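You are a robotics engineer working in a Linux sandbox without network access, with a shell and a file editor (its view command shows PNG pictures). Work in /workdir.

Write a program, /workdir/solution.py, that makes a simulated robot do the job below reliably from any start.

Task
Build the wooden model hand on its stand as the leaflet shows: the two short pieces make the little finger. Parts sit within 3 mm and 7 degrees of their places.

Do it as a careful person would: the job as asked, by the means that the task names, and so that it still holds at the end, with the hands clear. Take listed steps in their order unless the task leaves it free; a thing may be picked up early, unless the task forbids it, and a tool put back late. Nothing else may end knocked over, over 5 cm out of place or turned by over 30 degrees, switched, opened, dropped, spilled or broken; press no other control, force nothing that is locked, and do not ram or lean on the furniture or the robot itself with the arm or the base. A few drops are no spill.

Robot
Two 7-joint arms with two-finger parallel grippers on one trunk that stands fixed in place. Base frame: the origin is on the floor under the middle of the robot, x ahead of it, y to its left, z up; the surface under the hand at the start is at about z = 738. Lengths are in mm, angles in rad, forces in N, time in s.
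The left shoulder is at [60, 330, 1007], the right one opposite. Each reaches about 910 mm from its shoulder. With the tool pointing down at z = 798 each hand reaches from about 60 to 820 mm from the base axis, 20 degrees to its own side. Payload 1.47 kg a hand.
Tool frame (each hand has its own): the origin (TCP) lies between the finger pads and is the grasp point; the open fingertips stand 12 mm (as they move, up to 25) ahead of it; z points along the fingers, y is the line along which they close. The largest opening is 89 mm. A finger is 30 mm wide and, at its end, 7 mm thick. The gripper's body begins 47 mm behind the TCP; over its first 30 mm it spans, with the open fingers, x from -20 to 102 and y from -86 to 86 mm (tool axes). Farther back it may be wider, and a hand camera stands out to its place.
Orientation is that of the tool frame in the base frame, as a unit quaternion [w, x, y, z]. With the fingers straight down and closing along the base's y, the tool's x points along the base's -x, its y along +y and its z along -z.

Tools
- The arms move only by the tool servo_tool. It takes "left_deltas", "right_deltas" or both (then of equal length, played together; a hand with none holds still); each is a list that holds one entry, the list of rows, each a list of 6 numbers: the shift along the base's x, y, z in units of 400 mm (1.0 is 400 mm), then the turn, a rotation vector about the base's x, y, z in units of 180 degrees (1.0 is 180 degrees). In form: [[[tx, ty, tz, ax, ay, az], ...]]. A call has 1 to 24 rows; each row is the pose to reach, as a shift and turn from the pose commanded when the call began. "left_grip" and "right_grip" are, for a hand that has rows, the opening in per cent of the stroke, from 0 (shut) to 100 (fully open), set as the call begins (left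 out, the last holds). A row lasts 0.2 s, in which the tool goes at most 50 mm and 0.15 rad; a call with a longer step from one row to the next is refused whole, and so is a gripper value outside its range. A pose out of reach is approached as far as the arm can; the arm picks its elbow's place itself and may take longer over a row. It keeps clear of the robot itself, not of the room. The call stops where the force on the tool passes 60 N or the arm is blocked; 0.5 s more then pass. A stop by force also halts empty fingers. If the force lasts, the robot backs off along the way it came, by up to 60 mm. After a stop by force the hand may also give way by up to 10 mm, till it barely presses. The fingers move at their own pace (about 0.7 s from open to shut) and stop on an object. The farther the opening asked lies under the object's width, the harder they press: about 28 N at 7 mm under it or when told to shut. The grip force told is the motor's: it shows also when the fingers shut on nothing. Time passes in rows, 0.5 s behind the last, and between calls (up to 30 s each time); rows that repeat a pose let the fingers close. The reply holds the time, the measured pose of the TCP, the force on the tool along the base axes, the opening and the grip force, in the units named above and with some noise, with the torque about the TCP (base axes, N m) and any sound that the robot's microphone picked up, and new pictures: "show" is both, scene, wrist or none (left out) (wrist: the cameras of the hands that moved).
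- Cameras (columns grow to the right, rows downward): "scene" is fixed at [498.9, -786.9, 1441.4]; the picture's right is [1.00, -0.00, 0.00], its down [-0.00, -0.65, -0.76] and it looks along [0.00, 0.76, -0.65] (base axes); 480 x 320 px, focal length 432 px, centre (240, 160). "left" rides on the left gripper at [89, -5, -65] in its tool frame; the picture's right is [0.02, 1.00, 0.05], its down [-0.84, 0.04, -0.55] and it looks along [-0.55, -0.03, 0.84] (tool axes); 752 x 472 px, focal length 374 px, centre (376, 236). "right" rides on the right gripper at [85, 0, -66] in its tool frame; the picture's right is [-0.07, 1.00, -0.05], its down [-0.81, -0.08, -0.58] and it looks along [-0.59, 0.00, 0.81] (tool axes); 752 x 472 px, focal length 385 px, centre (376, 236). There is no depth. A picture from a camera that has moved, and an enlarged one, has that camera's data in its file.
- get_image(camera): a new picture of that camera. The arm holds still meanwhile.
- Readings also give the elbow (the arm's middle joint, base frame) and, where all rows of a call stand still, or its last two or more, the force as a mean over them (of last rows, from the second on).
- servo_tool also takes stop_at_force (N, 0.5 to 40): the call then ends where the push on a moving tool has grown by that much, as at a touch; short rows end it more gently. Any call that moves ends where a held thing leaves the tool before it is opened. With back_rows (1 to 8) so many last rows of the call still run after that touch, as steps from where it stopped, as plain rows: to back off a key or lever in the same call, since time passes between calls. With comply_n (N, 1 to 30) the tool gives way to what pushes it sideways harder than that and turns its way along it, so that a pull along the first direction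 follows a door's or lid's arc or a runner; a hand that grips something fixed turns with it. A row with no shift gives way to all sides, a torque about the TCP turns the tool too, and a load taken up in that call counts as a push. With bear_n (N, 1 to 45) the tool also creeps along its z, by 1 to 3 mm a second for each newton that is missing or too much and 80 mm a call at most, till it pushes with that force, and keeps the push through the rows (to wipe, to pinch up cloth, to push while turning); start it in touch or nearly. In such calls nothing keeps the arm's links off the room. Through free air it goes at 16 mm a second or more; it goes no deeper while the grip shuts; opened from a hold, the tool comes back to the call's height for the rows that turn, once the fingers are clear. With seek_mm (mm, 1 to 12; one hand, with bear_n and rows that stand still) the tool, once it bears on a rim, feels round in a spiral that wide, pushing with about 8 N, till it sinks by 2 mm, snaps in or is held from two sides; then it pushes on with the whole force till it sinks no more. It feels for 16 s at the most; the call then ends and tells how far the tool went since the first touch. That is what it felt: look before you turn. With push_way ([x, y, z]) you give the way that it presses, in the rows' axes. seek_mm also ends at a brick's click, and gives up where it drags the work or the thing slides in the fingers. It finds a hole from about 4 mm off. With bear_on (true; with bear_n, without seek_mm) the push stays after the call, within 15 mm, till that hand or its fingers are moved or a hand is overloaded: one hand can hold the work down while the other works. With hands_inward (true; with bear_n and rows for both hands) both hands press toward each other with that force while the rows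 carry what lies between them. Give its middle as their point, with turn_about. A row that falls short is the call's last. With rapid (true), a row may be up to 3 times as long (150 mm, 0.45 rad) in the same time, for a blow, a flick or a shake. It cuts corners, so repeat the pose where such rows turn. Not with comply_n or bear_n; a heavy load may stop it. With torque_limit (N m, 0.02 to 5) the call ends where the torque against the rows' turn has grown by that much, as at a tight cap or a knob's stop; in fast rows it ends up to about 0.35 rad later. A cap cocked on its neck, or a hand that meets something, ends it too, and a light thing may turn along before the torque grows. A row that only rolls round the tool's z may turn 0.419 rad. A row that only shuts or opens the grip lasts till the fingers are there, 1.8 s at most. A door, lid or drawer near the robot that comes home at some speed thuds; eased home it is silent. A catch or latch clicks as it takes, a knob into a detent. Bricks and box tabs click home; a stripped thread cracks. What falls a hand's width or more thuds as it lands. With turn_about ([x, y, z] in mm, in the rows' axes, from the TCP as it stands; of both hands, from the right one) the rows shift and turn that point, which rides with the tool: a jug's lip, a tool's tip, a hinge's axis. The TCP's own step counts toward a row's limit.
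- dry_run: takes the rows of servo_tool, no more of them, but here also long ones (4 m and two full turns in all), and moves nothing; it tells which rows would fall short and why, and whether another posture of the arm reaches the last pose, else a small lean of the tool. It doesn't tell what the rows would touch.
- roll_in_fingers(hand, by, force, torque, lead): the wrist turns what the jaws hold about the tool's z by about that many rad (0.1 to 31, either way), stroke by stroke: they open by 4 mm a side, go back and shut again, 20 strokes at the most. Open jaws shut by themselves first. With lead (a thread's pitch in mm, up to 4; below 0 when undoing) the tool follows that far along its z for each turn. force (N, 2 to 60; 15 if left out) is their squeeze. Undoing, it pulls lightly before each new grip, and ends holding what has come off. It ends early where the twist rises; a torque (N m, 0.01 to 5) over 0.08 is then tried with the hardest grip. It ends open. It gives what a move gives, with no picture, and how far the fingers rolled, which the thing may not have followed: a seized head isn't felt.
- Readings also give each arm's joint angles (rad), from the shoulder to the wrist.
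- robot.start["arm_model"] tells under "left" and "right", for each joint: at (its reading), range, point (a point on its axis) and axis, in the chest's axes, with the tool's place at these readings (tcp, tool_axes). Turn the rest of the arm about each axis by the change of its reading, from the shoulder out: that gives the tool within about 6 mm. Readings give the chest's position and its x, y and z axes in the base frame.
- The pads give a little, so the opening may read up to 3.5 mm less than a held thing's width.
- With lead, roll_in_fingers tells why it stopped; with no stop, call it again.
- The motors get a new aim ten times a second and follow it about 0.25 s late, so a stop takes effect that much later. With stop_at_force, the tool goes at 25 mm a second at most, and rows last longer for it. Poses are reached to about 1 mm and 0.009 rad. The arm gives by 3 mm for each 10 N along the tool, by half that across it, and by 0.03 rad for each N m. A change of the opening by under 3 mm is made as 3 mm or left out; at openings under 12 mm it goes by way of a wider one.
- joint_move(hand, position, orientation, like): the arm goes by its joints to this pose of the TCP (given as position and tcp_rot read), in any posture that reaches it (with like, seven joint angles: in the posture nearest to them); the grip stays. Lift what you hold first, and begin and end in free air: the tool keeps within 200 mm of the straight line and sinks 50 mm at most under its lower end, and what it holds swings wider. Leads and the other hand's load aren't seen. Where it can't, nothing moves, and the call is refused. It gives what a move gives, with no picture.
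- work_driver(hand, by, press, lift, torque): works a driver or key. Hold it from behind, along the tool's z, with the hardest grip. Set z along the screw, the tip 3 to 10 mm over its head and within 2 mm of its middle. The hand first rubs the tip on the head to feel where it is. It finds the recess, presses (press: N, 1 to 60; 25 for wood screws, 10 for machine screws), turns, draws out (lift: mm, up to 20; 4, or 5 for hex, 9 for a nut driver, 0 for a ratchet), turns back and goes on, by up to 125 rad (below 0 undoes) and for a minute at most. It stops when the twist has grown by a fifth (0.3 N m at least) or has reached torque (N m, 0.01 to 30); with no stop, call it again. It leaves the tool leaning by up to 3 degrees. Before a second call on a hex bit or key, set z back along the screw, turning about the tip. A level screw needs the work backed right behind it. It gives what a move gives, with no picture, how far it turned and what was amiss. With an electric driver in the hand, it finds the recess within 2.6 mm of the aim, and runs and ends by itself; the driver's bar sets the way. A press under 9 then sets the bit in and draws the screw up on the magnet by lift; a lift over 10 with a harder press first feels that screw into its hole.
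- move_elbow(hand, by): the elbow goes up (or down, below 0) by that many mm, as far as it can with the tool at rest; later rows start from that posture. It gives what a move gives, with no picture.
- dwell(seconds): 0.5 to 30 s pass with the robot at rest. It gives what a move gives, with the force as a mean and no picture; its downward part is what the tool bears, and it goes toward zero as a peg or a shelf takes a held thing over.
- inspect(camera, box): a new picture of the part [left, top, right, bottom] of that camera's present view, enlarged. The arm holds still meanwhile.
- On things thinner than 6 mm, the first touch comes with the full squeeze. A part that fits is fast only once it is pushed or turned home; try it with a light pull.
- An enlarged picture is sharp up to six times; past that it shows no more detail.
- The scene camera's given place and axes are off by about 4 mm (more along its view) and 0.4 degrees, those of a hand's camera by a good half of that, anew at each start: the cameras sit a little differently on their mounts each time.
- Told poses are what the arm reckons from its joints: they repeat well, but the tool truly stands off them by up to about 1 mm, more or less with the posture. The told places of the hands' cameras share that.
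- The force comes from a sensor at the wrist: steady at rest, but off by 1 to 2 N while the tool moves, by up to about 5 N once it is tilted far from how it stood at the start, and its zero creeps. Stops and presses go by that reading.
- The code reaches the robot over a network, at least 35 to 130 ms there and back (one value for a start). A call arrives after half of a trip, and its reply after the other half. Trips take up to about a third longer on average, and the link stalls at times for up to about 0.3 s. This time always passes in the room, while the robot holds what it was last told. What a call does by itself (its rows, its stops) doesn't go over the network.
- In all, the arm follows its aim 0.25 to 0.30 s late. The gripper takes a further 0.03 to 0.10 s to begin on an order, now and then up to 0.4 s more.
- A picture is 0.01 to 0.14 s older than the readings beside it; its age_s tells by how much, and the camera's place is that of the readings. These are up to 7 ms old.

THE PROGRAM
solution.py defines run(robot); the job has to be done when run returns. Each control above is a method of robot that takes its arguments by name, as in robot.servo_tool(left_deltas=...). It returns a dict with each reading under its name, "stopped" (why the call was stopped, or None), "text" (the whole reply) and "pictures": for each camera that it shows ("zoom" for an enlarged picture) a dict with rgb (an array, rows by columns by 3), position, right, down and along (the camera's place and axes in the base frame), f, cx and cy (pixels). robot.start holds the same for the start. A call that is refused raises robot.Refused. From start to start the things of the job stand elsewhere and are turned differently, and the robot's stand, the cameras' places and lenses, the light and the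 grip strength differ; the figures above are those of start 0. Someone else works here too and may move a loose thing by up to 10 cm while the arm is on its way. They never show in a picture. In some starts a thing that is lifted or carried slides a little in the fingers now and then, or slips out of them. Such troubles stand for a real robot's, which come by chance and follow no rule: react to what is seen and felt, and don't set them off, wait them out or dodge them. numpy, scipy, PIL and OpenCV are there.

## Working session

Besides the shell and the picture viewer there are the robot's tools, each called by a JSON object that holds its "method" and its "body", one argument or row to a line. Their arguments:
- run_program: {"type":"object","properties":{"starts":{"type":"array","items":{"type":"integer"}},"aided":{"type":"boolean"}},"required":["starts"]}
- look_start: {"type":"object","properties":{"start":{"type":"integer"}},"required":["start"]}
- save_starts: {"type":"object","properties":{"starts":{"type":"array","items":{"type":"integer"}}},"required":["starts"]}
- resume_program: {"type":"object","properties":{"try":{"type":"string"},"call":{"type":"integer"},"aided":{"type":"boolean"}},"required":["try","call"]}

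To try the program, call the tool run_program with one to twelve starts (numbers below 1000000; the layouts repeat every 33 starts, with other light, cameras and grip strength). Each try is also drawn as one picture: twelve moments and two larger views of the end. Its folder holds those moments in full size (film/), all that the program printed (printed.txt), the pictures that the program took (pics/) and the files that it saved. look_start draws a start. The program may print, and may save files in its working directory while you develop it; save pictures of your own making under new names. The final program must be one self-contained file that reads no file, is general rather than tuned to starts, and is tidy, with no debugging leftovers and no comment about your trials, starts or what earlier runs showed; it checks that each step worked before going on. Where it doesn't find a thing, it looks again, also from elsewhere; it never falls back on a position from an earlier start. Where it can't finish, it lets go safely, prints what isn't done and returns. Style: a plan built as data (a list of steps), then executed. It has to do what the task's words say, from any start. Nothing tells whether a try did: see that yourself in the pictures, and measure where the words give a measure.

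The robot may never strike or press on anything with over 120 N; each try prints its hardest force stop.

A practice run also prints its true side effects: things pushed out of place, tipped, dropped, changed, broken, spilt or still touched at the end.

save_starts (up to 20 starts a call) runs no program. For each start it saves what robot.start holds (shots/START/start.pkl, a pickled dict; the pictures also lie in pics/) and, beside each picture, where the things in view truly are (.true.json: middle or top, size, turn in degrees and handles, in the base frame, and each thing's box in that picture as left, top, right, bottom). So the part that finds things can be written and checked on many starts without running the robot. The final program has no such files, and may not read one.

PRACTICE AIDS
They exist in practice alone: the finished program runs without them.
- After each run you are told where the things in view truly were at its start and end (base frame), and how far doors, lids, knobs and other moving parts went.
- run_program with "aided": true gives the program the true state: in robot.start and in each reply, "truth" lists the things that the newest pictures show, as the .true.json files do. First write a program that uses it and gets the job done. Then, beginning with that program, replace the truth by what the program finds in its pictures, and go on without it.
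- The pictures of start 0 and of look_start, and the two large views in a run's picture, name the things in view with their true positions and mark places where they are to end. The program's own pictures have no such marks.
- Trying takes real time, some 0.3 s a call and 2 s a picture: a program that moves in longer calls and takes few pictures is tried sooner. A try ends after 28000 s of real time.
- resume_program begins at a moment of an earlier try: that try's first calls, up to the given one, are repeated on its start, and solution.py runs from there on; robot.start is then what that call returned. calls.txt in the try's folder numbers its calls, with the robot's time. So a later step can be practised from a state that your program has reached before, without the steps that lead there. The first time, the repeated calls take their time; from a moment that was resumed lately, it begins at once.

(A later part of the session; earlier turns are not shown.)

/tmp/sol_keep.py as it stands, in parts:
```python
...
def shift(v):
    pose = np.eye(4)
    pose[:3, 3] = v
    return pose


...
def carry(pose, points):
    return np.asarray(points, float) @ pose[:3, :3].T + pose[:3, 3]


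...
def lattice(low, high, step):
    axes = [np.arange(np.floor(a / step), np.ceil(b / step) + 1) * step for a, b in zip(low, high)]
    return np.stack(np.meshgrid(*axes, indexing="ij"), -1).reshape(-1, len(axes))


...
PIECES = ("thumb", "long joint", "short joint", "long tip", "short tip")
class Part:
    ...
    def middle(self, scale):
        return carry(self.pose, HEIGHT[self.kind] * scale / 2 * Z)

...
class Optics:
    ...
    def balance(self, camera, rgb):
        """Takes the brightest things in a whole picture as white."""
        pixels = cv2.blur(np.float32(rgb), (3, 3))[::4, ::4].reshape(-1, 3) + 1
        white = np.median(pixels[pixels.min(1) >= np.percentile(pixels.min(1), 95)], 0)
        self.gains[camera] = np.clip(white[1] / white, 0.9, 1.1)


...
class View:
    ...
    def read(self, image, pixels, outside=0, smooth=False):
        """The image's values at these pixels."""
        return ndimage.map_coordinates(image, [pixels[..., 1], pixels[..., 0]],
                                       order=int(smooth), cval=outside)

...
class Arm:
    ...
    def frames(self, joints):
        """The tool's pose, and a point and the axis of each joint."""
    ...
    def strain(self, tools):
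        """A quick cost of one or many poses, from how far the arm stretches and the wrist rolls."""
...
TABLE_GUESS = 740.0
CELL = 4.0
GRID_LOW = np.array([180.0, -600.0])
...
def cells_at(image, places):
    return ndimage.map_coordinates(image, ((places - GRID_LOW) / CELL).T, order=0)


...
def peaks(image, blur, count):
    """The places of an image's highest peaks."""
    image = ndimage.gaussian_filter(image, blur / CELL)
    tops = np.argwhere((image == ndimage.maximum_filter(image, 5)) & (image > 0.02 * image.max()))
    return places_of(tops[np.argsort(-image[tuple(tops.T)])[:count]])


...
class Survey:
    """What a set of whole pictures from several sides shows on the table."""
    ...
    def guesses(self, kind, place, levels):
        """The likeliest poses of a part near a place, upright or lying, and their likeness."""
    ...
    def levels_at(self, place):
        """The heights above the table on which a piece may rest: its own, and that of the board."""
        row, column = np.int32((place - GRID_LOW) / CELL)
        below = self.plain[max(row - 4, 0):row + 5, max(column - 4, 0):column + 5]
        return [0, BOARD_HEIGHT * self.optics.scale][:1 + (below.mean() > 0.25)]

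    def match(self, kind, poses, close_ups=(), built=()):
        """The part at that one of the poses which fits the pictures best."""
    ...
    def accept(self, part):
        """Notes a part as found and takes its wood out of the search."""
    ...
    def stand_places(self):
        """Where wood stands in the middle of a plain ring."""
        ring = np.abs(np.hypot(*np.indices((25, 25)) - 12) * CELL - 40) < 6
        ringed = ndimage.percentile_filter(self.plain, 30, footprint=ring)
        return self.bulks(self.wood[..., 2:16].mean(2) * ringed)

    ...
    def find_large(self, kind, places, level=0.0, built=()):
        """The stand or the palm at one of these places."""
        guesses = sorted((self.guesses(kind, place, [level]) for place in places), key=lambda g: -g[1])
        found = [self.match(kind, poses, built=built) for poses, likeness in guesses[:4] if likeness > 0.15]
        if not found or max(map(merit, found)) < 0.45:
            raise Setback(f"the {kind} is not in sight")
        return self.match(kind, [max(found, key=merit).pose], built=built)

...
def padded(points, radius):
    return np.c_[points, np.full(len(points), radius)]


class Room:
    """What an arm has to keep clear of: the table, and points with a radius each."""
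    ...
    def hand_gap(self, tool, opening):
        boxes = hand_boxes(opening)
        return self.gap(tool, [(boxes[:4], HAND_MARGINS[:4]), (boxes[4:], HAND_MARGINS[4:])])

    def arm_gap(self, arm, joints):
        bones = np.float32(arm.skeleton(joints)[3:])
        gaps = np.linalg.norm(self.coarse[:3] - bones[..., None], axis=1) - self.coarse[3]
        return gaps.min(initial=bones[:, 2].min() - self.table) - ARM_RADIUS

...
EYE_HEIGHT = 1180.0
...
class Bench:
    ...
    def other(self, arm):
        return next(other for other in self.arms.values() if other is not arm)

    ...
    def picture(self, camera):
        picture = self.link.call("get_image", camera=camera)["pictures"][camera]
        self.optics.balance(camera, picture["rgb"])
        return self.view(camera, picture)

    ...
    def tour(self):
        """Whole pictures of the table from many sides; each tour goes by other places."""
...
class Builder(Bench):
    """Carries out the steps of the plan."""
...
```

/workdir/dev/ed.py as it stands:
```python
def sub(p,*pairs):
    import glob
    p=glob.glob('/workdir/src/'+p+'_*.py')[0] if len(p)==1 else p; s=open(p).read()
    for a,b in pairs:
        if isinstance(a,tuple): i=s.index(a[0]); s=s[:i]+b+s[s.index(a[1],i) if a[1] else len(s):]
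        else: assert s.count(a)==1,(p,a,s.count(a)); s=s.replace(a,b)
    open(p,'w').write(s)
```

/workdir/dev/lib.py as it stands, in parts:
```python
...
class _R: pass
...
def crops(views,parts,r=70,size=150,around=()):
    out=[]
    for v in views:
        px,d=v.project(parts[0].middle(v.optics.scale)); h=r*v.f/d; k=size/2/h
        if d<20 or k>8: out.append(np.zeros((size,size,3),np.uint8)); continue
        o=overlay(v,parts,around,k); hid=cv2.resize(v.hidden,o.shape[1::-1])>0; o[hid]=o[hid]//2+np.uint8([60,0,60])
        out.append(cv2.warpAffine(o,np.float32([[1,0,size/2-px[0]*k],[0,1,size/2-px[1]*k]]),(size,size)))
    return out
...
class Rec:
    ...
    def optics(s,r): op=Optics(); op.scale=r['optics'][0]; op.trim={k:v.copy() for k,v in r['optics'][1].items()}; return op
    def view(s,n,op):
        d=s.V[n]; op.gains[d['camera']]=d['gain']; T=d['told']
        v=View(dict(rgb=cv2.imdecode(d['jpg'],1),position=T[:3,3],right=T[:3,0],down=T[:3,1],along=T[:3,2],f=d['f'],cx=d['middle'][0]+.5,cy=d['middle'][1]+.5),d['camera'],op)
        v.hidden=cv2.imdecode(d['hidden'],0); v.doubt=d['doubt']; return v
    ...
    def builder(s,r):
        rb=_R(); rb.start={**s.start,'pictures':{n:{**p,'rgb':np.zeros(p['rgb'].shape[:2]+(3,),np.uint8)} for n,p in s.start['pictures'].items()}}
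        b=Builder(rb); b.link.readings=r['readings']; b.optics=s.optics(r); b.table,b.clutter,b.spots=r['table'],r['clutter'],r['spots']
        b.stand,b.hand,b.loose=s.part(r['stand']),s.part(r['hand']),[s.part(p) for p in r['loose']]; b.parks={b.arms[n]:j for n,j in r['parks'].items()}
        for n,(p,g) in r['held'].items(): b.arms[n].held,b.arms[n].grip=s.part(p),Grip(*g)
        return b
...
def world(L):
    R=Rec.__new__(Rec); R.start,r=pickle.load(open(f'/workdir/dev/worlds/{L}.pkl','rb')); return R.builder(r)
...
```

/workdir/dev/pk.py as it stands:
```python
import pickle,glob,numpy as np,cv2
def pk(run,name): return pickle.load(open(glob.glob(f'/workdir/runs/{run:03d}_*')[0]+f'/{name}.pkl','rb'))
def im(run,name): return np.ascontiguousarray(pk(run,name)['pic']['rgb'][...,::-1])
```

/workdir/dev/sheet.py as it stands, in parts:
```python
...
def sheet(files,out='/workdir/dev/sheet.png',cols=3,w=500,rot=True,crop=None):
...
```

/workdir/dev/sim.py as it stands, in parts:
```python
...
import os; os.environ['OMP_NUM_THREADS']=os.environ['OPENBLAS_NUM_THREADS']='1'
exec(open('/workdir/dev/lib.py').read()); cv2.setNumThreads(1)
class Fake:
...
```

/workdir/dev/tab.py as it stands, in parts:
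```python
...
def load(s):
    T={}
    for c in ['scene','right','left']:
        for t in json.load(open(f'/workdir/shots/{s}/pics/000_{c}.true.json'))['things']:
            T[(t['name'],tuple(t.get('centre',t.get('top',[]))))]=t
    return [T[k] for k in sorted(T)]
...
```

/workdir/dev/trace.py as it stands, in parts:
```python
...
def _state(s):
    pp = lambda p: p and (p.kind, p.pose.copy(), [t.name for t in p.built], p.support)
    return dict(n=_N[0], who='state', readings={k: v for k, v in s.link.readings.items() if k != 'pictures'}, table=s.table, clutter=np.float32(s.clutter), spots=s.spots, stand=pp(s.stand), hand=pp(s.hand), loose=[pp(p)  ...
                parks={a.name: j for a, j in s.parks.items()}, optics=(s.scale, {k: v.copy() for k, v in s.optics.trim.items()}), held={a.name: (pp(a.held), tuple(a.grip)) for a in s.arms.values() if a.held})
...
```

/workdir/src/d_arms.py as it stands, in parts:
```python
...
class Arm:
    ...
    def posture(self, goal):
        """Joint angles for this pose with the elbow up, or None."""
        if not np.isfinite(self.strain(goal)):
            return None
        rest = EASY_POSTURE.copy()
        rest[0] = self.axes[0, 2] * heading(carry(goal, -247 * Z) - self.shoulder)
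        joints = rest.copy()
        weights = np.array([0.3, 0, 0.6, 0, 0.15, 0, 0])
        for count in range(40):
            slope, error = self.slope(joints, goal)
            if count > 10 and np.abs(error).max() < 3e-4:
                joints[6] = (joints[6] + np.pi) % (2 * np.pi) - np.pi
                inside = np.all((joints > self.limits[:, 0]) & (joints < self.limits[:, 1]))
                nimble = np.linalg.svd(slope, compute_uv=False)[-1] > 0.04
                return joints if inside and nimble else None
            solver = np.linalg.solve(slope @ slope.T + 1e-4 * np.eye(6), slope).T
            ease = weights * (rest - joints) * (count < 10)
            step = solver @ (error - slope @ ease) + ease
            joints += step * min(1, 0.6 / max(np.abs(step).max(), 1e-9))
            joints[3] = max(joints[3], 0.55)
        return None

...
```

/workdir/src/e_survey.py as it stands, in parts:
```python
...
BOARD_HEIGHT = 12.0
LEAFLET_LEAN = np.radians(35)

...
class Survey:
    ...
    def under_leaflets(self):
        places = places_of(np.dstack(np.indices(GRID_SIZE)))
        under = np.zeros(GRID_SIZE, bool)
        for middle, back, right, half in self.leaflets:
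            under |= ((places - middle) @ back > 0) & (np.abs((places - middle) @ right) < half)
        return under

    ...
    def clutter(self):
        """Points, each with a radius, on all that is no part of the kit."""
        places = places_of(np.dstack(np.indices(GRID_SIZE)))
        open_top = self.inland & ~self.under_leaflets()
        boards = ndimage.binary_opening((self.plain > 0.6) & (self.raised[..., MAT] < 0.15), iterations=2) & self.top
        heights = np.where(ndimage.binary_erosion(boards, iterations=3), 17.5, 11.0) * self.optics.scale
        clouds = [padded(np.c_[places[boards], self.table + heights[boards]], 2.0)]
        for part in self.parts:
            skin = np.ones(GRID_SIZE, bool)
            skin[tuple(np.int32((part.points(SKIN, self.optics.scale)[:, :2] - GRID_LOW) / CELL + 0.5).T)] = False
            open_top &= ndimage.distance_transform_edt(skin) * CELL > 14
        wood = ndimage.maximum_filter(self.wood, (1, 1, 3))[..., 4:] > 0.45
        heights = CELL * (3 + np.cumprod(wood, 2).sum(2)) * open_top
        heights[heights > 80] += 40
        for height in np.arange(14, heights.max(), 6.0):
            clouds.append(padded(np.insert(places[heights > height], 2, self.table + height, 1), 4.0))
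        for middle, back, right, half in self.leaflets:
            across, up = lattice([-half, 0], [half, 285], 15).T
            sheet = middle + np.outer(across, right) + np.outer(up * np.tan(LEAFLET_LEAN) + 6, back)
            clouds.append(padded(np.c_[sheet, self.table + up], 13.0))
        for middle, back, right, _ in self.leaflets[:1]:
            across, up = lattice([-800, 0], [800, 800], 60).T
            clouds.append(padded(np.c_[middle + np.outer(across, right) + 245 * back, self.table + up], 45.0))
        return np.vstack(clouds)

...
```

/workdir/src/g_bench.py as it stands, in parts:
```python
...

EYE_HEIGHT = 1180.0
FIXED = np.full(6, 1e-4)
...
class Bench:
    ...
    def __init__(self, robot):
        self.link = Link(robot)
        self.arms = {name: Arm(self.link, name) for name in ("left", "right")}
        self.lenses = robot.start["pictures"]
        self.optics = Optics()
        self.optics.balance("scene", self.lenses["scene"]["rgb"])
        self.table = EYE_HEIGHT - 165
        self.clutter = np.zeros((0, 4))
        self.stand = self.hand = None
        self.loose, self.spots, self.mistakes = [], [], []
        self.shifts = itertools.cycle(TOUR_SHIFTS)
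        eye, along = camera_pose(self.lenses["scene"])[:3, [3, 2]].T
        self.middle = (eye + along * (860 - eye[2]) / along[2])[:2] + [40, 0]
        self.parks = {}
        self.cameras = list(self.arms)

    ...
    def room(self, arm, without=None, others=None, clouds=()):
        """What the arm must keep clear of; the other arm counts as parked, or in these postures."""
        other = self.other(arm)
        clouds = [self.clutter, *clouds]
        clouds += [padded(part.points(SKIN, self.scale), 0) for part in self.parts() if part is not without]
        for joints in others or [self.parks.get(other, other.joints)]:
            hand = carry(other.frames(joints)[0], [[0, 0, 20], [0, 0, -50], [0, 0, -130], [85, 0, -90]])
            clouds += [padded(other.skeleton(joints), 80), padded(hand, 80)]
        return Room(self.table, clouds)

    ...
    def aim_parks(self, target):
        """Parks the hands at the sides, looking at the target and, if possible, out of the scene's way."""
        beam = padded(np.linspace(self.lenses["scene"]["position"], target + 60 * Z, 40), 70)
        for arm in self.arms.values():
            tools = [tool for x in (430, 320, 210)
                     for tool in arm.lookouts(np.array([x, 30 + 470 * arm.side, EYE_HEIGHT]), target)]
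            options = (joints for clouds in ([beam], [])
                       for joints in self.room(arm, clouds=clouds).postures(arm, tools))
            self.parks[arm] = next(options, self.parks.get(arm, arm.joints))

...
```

```bash
cd /workdir && cat > /tmp/e.py <<'EOF'
import sys; sys.path.insert(0,'/workdir/dev')
from ed import sub
sub('e',('LEAFLET_LEAN = np.radians(35)','LEAFLET_LEAN = np.radians(28)'),
('''            clouds.append(padded(np.c_[sheet, self.table + up], 13.0))''','''            clouds.append(padded(np.c_[sheet, self.table + up], 13.0 + 0.05 * up))'''),
('+ 245 * back','+ 235 * back'))
sub('g',('EYE_HEIGHT = 1180.0','EYE_HEIGHT = 1200.0\nMAST = padded(np.linspace([-30, 0, 700], [-30, 0, 1700], 25), 60)'),
('self.table = EYE_HEIGHT - 165','self.table = EYE_HEIGHT - 160'),
('clouds = [self.clutter, *clouds]','clouds = [self.clutter, MAST, padded(other.shoulder + np.outer(range(0, 300, 50), -Z), 80), *clouds]'),
('for x in (430, 320, 210)','for x in (430, 340)'))
sub('d',('''        if not np.isfinite(self.strain(goal)):
            return None
''','''        hand = carry(goal, [[0, 0, 20], [100, 0, -80], [0, 0, -200]]) - self.shoulder
        if np.isinf(self.strain(goal)) or np.hypot(*hand.T[:2]).min() < 150:
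            return None
'''))
EOF
python3 /tmp/e.py; cat > dev/tourcheck.py <<'EOF'
__name__='x'; exec(open('/workdir/dev/sim.py').read())
TR=pickle.load(open('dev/worlds/truth.pkl','rb'))
for L in range(33):
    b=world(L); T=TR[L]; lf=T['leaflet']; y=np.radians(lf['yaw']); back=np.array([-np.sin(y),np.cos(y),0]); right=np.array([np.cos(y),np.sin(y),0]); foot=np.array(lf['centre'])-back*lf['size'][1]/2; foot[2]=b.table
    d=min([(t['centre']-foot)@back for n,t in T.items() if 'switch' in n or 'lever' in n],default=210)
    a_,u_=lattice([-900,0],[900,900],20).T; wall=foot+np.outer(a_,right)+d*back+np.outer(u_,Z)
    real=Room(b.table+lf['size'][2],[padded(wall+k*back,0) for k in (0,30,60)])
    b.stand=None; b.loose=[]; b.clutter=np.zeros((0,4)); b.table=EYE_HEIGHT-160; f=b.link.robot=Fake(b); b.picture=lambda n:n
    worst=[]; jm=f.joint_move
    def j2(hand,position,orientation,like):
        a=b.arms[hand]; worst.append((round(min(min(real.hand_gap(a.frames(j)[0],14),real.arm_gap(a,j)) for j in np.linspace(a.joints,like,9)[1:])),len(worst),np.round(position).tolist())); return jm(hand,position,orientation,like)
    f.joint_move=j2; n=len(b.tour()); print(L,n,b.middle.round(),int(d),[w for w in worst if w[0]<15],end=' | ')
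EOF
python3 dev/tourcheck.py
```

```text
0 11 [ 629. -159.] 205 [] | 1 11 [596.   5.] 203 [] | 2 11 [569. -33.] 210 [] | 3 11 [633. -12.] 288 [] | 4 11 [570. -90.] 292 [] | 5 11 [740.  59.] 360 [] | 6 11 [632. 161.] 392 [] | 7 11 [571.   1.] 339 [] | 8 11 [588. -55.] 283 [] | 9 11 [524. 435.] 271 [] | 10 11 [542. 125.] 323 [] | 11 11 [582. -78.] 201 [] | 12 11 [478. -21.] 210 [] | 13 11 [575.  -7.] 307 [] | 14 11 [ 634. -123.] 250 [] | 15 11 [669.  27.] 283 [] | 16 11 [618.  43.] 295 [] | 17 11 [616. -81.] 210 [] | 18 11 [ 515. -131.] 210 [(-34, 0, [425.0, 326.0, 1160.0]), (-52, 1, [413.0, 440.0, 1106.0]), (-31, 3, [283.0, 194.0, 1160.0]), (-61, 8, [413.0, 440.0, 1106.0])] | 19 11 [643. -35.] 314 [] | 20 11 [529. 134.] 246 [] | 21 11 [529.  61.] 284 [] | 22 11 [524.  68.] 235 [] | 23 11 [589. -53.] 202 [] | 24 11 [577. 201.] 303 [] | 25 11 [629. -91.] 230 [] | 26 11 [578. -12.] 273 [] | 27 11 [552. 233.] 281 [] | 28 11 [ 660. -159.] 226 [] | 29 11 [595. -14.] 340 [] | 30 11 [554. -18.] 299 [] | 31 11 [447.  60.] 353 [] | 32 11 [523.  40.] 210 [] | 
```

```bash
cd /workdir && cat > /tmp/t.py <<'EOF'
exec(open('/workdir/dev/lib.py').read())
TR=pickle.load(open('dev/worlds/truth.pkl','rb'))
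for s in sorted(map(int,[d.split('/')[-1] for d in glob.glob('shots/*')])):
    r=_R(); r.start=pickle.load(open(f'shots/{s}/start.pkl','rb')); b=Builder(r); lf=TR[s%33]['leaflet']
    y=np.radians(lf['yaw']); back=np.array([-np.sin(y),np.cos(y)]); right=np.array([np.cos(y),np.sin(y)]); foot=np.array(lf['centre'][:2])-back*lf['size'][1]/2
    for n,p in b.lenses.items(): b.optics.balance(n,p['rgb'])
    V=[b.view(n,p) for n,p in b.lenses.items()]; S=Survey(3*V,740)
    print(s,[(int((l.middle-foot)@back),int(np.degrees(np.arcsin(l.back@right))),int(l.half)) for l in S.leaflets[:1]],end=' ')
EOF
python3 /tmp/t.py
```

```text
0 [(0, 0, 220)] 1 [(-1, 0, 203)] 2 [(1, 0, 205)] 3 [(-4, 0, 233)] 4 [(-2, -1, 200)] 5 [(5, 0, 217)] 6 [(5, 1, 224)] 7 [(-1, 0, 201)] 8 [(8, 0, 215)] 9 [(-5, 1, 206)] 10 [(6, 0, 211)] 11 [(17, 0, 234)] 12 [(-2, 1, 225)] 13 [(16, 0, 223)] 14 [(4, 0, 218)] 15 [(5, 0, 234)] 16 [(2, 1, 205)] 17 [(9, 0, 219)] 18 [(-7, 0, 251)] 19 [(7, 0, 210)] 20 [(-4, 0, 209)] 21 [(0, 0, 232)] 22 [(5, 0, 205)] 23 [(2, -1, 186)] 24 [(9, 0, 233)] 25 [(-2, 0, 211)] 26 [(13, 0, 218)] 27 [(4, 0, 280)] 28 [(2, 0, 287)] 29 [(5, 1, 285)] 30 [(0, 0, 214)] 31 [(0, 0, 211)] 32 [(6, 0, 210)] 33 [(-4, 0, 223)] 34 [(-7, 0, 202)] 35 [(2, 0, 203)] 66 [(-1, 0, 221)] 67 [(-1, 0, 205)] 68 [(2, 0, 203)] 99 [(-2, 0, 217)] 
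```

```bash
cd /workdir && cat > /tmp/e.py <<'EOF'
import sys; sys.path.insert(0,'/workdir/dev')
from ed import sub
sub('e',
('''        for middle, back, right, half in self.leaflets:
            across, up = lattice([-half''','''        return np.vstack([*clouds, self.backdrop()])

    def backdrop(self):
        """Points, each with a radius, on the leaflets and on the wall behind them."""
        clouds = [np.zeros((0, 4))]
        for middle, back, right, half in self.leaflets:
            across, up = lattice([-half'''))
sub('g',
('''        self.optics.balance("scene", self.lenses["scene"]["rgb"])
        self.table = EYE_HEIGHT - 160
        self.clutter = np.zeros((0, 4))
''','''        for camera, picture in self.lenses.items():
            self.optics.balance(camera, picture["rgb"])
        backdrop = Survey(3 * list(itertools.starmap(self.view, self.lenses.items())), TABLE_GUESS).backdrop()
        self.fixtures = np.vstack([MAST, backdrop[backdrop[:, 2] > TABLE_GUESS + 150]])
        self.table = EYE_HEIGHT - 160
        self.clutter = np.zeros((0, 4))
'''),
('[self.clutter, MAST,','[self.clutter, self.fixtures,'),
('''for x in (430, 340)
''','''for x, y in ((430, 470), (340, 470), (400, 380), (360, 300))
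'''),('30 + 470 * arm.side','30 + y * arm.side'))
sub('/workdir/dev/trace.py',("clutter=np.float32(s.clutter)","clutter=np.float32(s.clutter), fixtures=s.fixtures"))
sub('/workdir/dev/lib.py',("b.optics=s.optics(r);","b.optics=s.optics(r); b.fixtures=r.get('fixtures',b.fixtures);"))
EOF
python3 /tmp/e.py; for s in 1 3; do grep -v '^$' runs/017_start$s/printed.txt | grep -A11 SURVEY | grep -E "SURVEY|^     " | cut -c1-70 | paste -sd' ' | sed 's/  */ /g; s/\[\([0-9]*\) t/\n[\1 t/g'; done;  python3 - <<'EOF'
exec(open('/workdir/dev/lib.py').read())
TR=pickle.load(open('dev/worlds/truth.pkl','rb')); rows=[]
for s,k,kind,pose in ((1,0,'long joint',shift([455,181,737.5])),(1,0,'short tip',shift([487,204,737.5])),(3,0,'long tip',None)):
    R=Rec(s); st=[r for r in R.recs if r['who']=='state'][0]; op=R.optics(st); V=[R.view(n,op) for n in [r for r in R.recs if r['who']=='tour'][k]['views']]
    S=Survey(V,st['table']); pl=pose[:2,3] if pose is not None else np.array([639,335.])
    g,lk=S.guesses(kind,pl,S.levels_at(pl)); p=S.match(kind,g); print(kind,lk,p.middle(op.scale),p.pose[:3,2],p.support,p.merit,cells_at(np.float32(S.top),pl[None]))
    if pose is not None: p=S.match(kind,[pose]); print('   true start',p.middle(op.scale),p.support,p.merit)
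    rows.append(np.hstack((crops(V,[p],50,116)+[np.zeros((116,116,3),np.uint8)]*11)[:11]))
cv2.imwrite('dev/sheet.png',np.vstack(rows))
EOF
```

```text
[58 t84 c27] SURVEY table 735.1 stand [584. -75. 768.] up 1.0 yaw 135 m0.00 s0.77 palm [ 812. -218. 786.] up 1.0 yaw -64 m1.28 s0.86 long tip [ 738. -140. 762.] up 1.0 yaw -0 m1.42 s0.92 thumb [740. 8. 766.] up 1.0 yaw 0 m1.41 s0.91 long tip [648. 86. 762.] up 1.0 yaw 0 m1.41 s0.92 long tip [612. 255. 762.] up 1.0 yaw 0 m1.39 s0.91 long joint [446. -56. 760.] up 1.0 yaw -0 m1.38 s0.89 long joint [ 641. -185. 761.] up 1.0 yaw 0 m1.37 s0.88 short joint [526. -3. 754.] up 1.0 yaw -0 m1.33 s0.84 short tip [488. 203. 754.] up 1.0 yaw 0 m1.03 s0.74 
[243 t353 c86] SURVEY table 735.1 stand [584. -75. 768.] up 1.0 yaw -45 m0.81 s0.62 palm [584. -75. 834.] up 1.0 yaw -45 m1.18 s0.85 long tip [ 738. -140. 762.] up 1.0 yaw -0 m1.42 s0.92 long tip [648. 86. 762.] up 1.0 yaw 0 m1.41 s0.91 long tip [613. 255. 761.] up 1.0 yaw -0 m1.38 s0.90 short joint [392. -8. 753.] up 1.0 yaw 0 m1.28 s0.79 long joint [456. 180. 760.] up 1.0 yaw -0 m1.12 s0.81 
[436 t595 c104] SURVEY table 735.1 stand [584. -75. 768.] up 1.0 yaw -44 m0.82 s0.63 palm [584. -75. 834.] up 1.0 yaw -44 m1.12 s0.82 
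[472 t640 c111] SURVEY table 735.1 stand [584. -75. 768.] up 1.0 yaw -44 m0.81 s0.61 palm [584. -75. 834.] up 1.0 yaw -44 m1.14 s0.85 short tip [ 893. -468. 744.] up -0.0 yaw -152 m0.89 s0.56 
[510 t695 c119] SURVEY table 735.1 stand [584. -75. 768.] up 1.0 yaw -44 m0.87 s0.65 palm [584. -75. 834.] up 1.0 yaw -44 m1.20 s0.86 
[547 t743 c126] SURVEY table 735.1 stand [584. -75. 768.] up 1.0 yaw -44 m0.82 s0.62 palm [584. -75. 834.] up 1.0 yaw -44 m1.15 s0.85

[60 t86 c25] SURVEY table 736.8 stand [627. -78. 766.] up 1.0 yaw 95 m0.00 s0.84 palm [ 816. -187. 783.] up 1.0 yaw -96 m1.27 s0.87 long tip [517. -13. 761.] up 1.0 yaw 0 m1.41 s0.92 long tip [471. -35. 761.] up 1.0 yaw -0 m1.34 s0.92 short tip [699. 87. 755.] up 1.0 yaw -0 m1.33 s0.93 long joint [574. 128. 771.] up 1.0 yaw -0 m1.32 s0.84 long joint [552. 9. 760.] up 1.0 yaw 0 m1.31 s0.88 thumb [712. 11. 765.] up 1.0 yaw 0 m1.31 s0.92 short joint [638. 138. 754.] up 1.0 yaw -0 m1.28 s0.80 long joint [518. 45. 771.] up 1.0 yaw 0 m1.26 s0.85 
[395 t556 c73] SURVEY table 736.8 stand [627. -79. 766.] up 1.0 yaw -84 m0.83 s0.62 palm [627. -79. 826.] up 1.0 yaw -85 m1.10 s0.84 short tip [699. 87. 755.] up 1.0 yaw 0 m1.27 s0.86 
[429 t610 c79] SURVEY table 736.8 stand [627. -79. 766.] up 1.0 yaw -85 m0.85 s0.65 palm [627. -79. 826.] up 1.0 yaw -85 m1.11 s0.83 short tip [699. 87. 755.] up 1.0 yaw -0 m1.30 s0.89 long tip [639. 335. 745.] up -0.0 yaw -147 m1.13 s0.77 
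[470 t662 c88] SURVEY table 736.8 stand [626. -79. 766.] up 1.0 yaw -84 m0.84 s0.62 palm [627. -79. 826.] up 1.0 yaw -85 m1.11 s0.81 short tip [699. 87. 754.] up 1.0 yaw 0 m1.26 s0.87 
[514 t724 c96] SURVEY table 736.8 stand [627. -79. 766.] up 1.0 yaw -84 m0.88 s0.65 palm [627. -79. 826.] up 1.0 yaw -85 m1.15 s0.83 short tip [699. 87. 755.] up 1.0 yaw 0 m1.30 s0.89 long tip [639. 335. 745.] up -0.0 yaw -147 m1.08 s0.74 
[554 t782 c104] SURVEY table 736.8 stand [627. -79. 766.] up 1.0 yaw -84 m0.82 s0.61 palm [627. -79. 826.] up 1.0 yaw -85 m1.13 s0.84 short tip [699. 87. 754.] up 1.0 yaw -0 m1.31 s0.90
long joint 0.572513 [455.39 180.1  759.65] [0. 0. 1.] 0.6947532813719571 0.9792595725230039 [1.]
   true start [455.29 180.06 760.3 ] 0.6969494716699246 0.9561301962907437
short tip 0.5747236 [487.64 203.36 754.18] [ 0. -0.  1.] 0.6598011407789931 0.9345550987658248 [1.]
   true start [487.82 203.42 755.02] 0.690800668761375 0.9491654952021862
long tip 0.6950708 [636.85 333.   744.68] [-0.38  0.93 -0.03] 0.3414556935381456 0.6848873153280779 [0.]
```

View /workdir/dev/sheet.png

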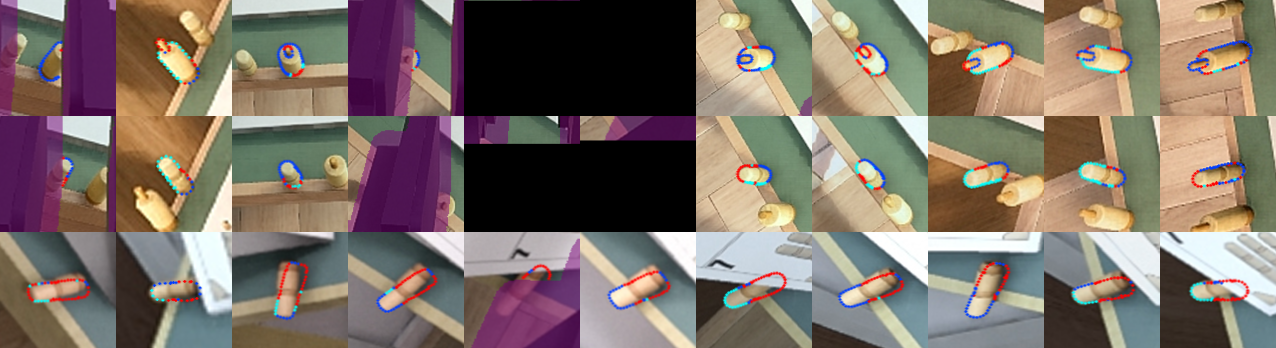

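```bash
cd /workdir && python3 - <<'EOF'
exec(open('/workdir/dev/lib.py').read())
rows=[]
for s,k,pls in ((1,0,[(455,181),(487,204)]),(1,2,[(487,204)]),(1,4,[(487,204)]),(3,0,[(639,335)])):
    R=Rec('017_start%d'%s); st=[r for r in R.recs if r['who']=='state'][0]; op=R.optics(st); V=[R.view(n,op) for n in [r for r in R.recs if r['who']=='tour'][k]['views']]
    S=Survey(V,st['table']); S.accept(S.find_large('stand',S.stand_places()))
    column = S.wood[..., 2:12].mean(2) + S.wood[..., 2:4].mean(2) / 2
    pk = peaks((column - ndimage.grey_opening(column, 9)) * S.top, 4, 60)
    for p in pls: d=np.linalg.norm(pk-p,axis=1); print(s,k,p,d.argmin(),d.min().round(),[round(float(S.guesses(kd,np.array(p,float),[0])[1]),2) for kd in PIECES])
    im=cv2.resize(np.uint8(np.dstack([column*170,column*170,column*170*S.top+60*~S.top])),None,fx=2.6,fy=2.6,interpolation=0)
    for i,p in enumerate(pk): cv2.circle(im,tuple(np.int32(((p-GRID_LOW)/CELL+.5)[::-1]*2.6)),3,(0,0,255) if i<30 else (0,200,0),-1)
    rows.append(im[::-1,::-1][130:,130:770])
cv2.imwrite('dev/sheet.png',np.vstack([np.hstack(rows[:2]),np.hstack(rows[2:])]))
EOF
```

```text
1 0 (455, 181) 30 9.0 [0.53, 0.57, 0.55, 0.63, 0.57]
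1 0 (487, 204) 25 5.0 [0.42, 0.59, 0.62, 0.62, 0.57]
1 2 (487, 204) 12 8.0 [0.44, 0.55, 0.59, 0.53, 0.56]
1 4 (487, 204) 12 5.0 [0.44, 0.65, 0.67, 0.59, 0.64]
3 0 (639, 335) 13 8.0 [0.56, 0.79, 0.78, 0.7, 0.76]
```

View /workdir/dev/sheet.png

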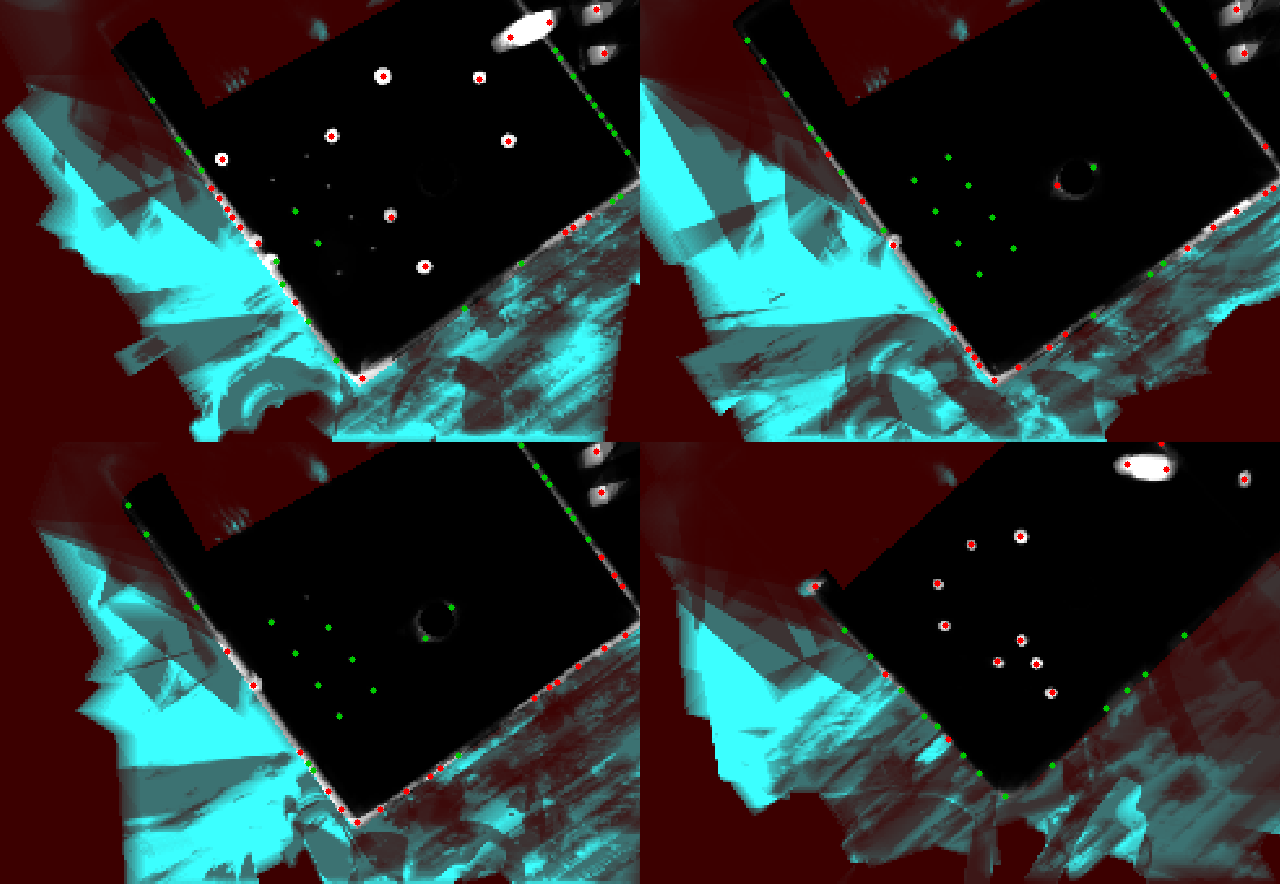

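```bash
cd /workdir && ls && wc -l src/*.py dev/*.py
```

```text
dev
mk.sh
pics
runs
shots
solution.py
src
src_v1
start0
    84 src/a_geometry.py
   209 src/b_shapes.py
   242 src/c_vision.py
   202 src/d_arms.py
   286 src/e_survey.py
   206 src/f_planning.py
   257 src/g_bench.py
   376 src/h_builder.py
    62 dev/base.py
    53 dev/cal.py
    26 dev/col.py
    15 dev/e1.py
    46 dev/e2.py
    41 dev/e3.py
    31 dev/e4.py
    35 dev/e5.py
    38 dev/e6.py
     7 dev/ed.py
    19 dev/ik0.py
    73 dev/lib.py
    16 dev/mkworlds.py
    26 dev/ortho.py
     3 dev/pk.py
    29 dev/rect.py
    13 dev/rect2.py
   112 dev/shapes_fit.py
    14 dev/sheet.py
    12 dev/show.py
    45 dev/sim.py
    17 dev/sum.py
    16 dev/t1.py
    25 dev/t2.py
    18 dev/t3.py
    12 dev/t4.py
    14 dev/tab.py
    12 dev/tourcheck.py
    71 dev/trace.py
  2763 total
```

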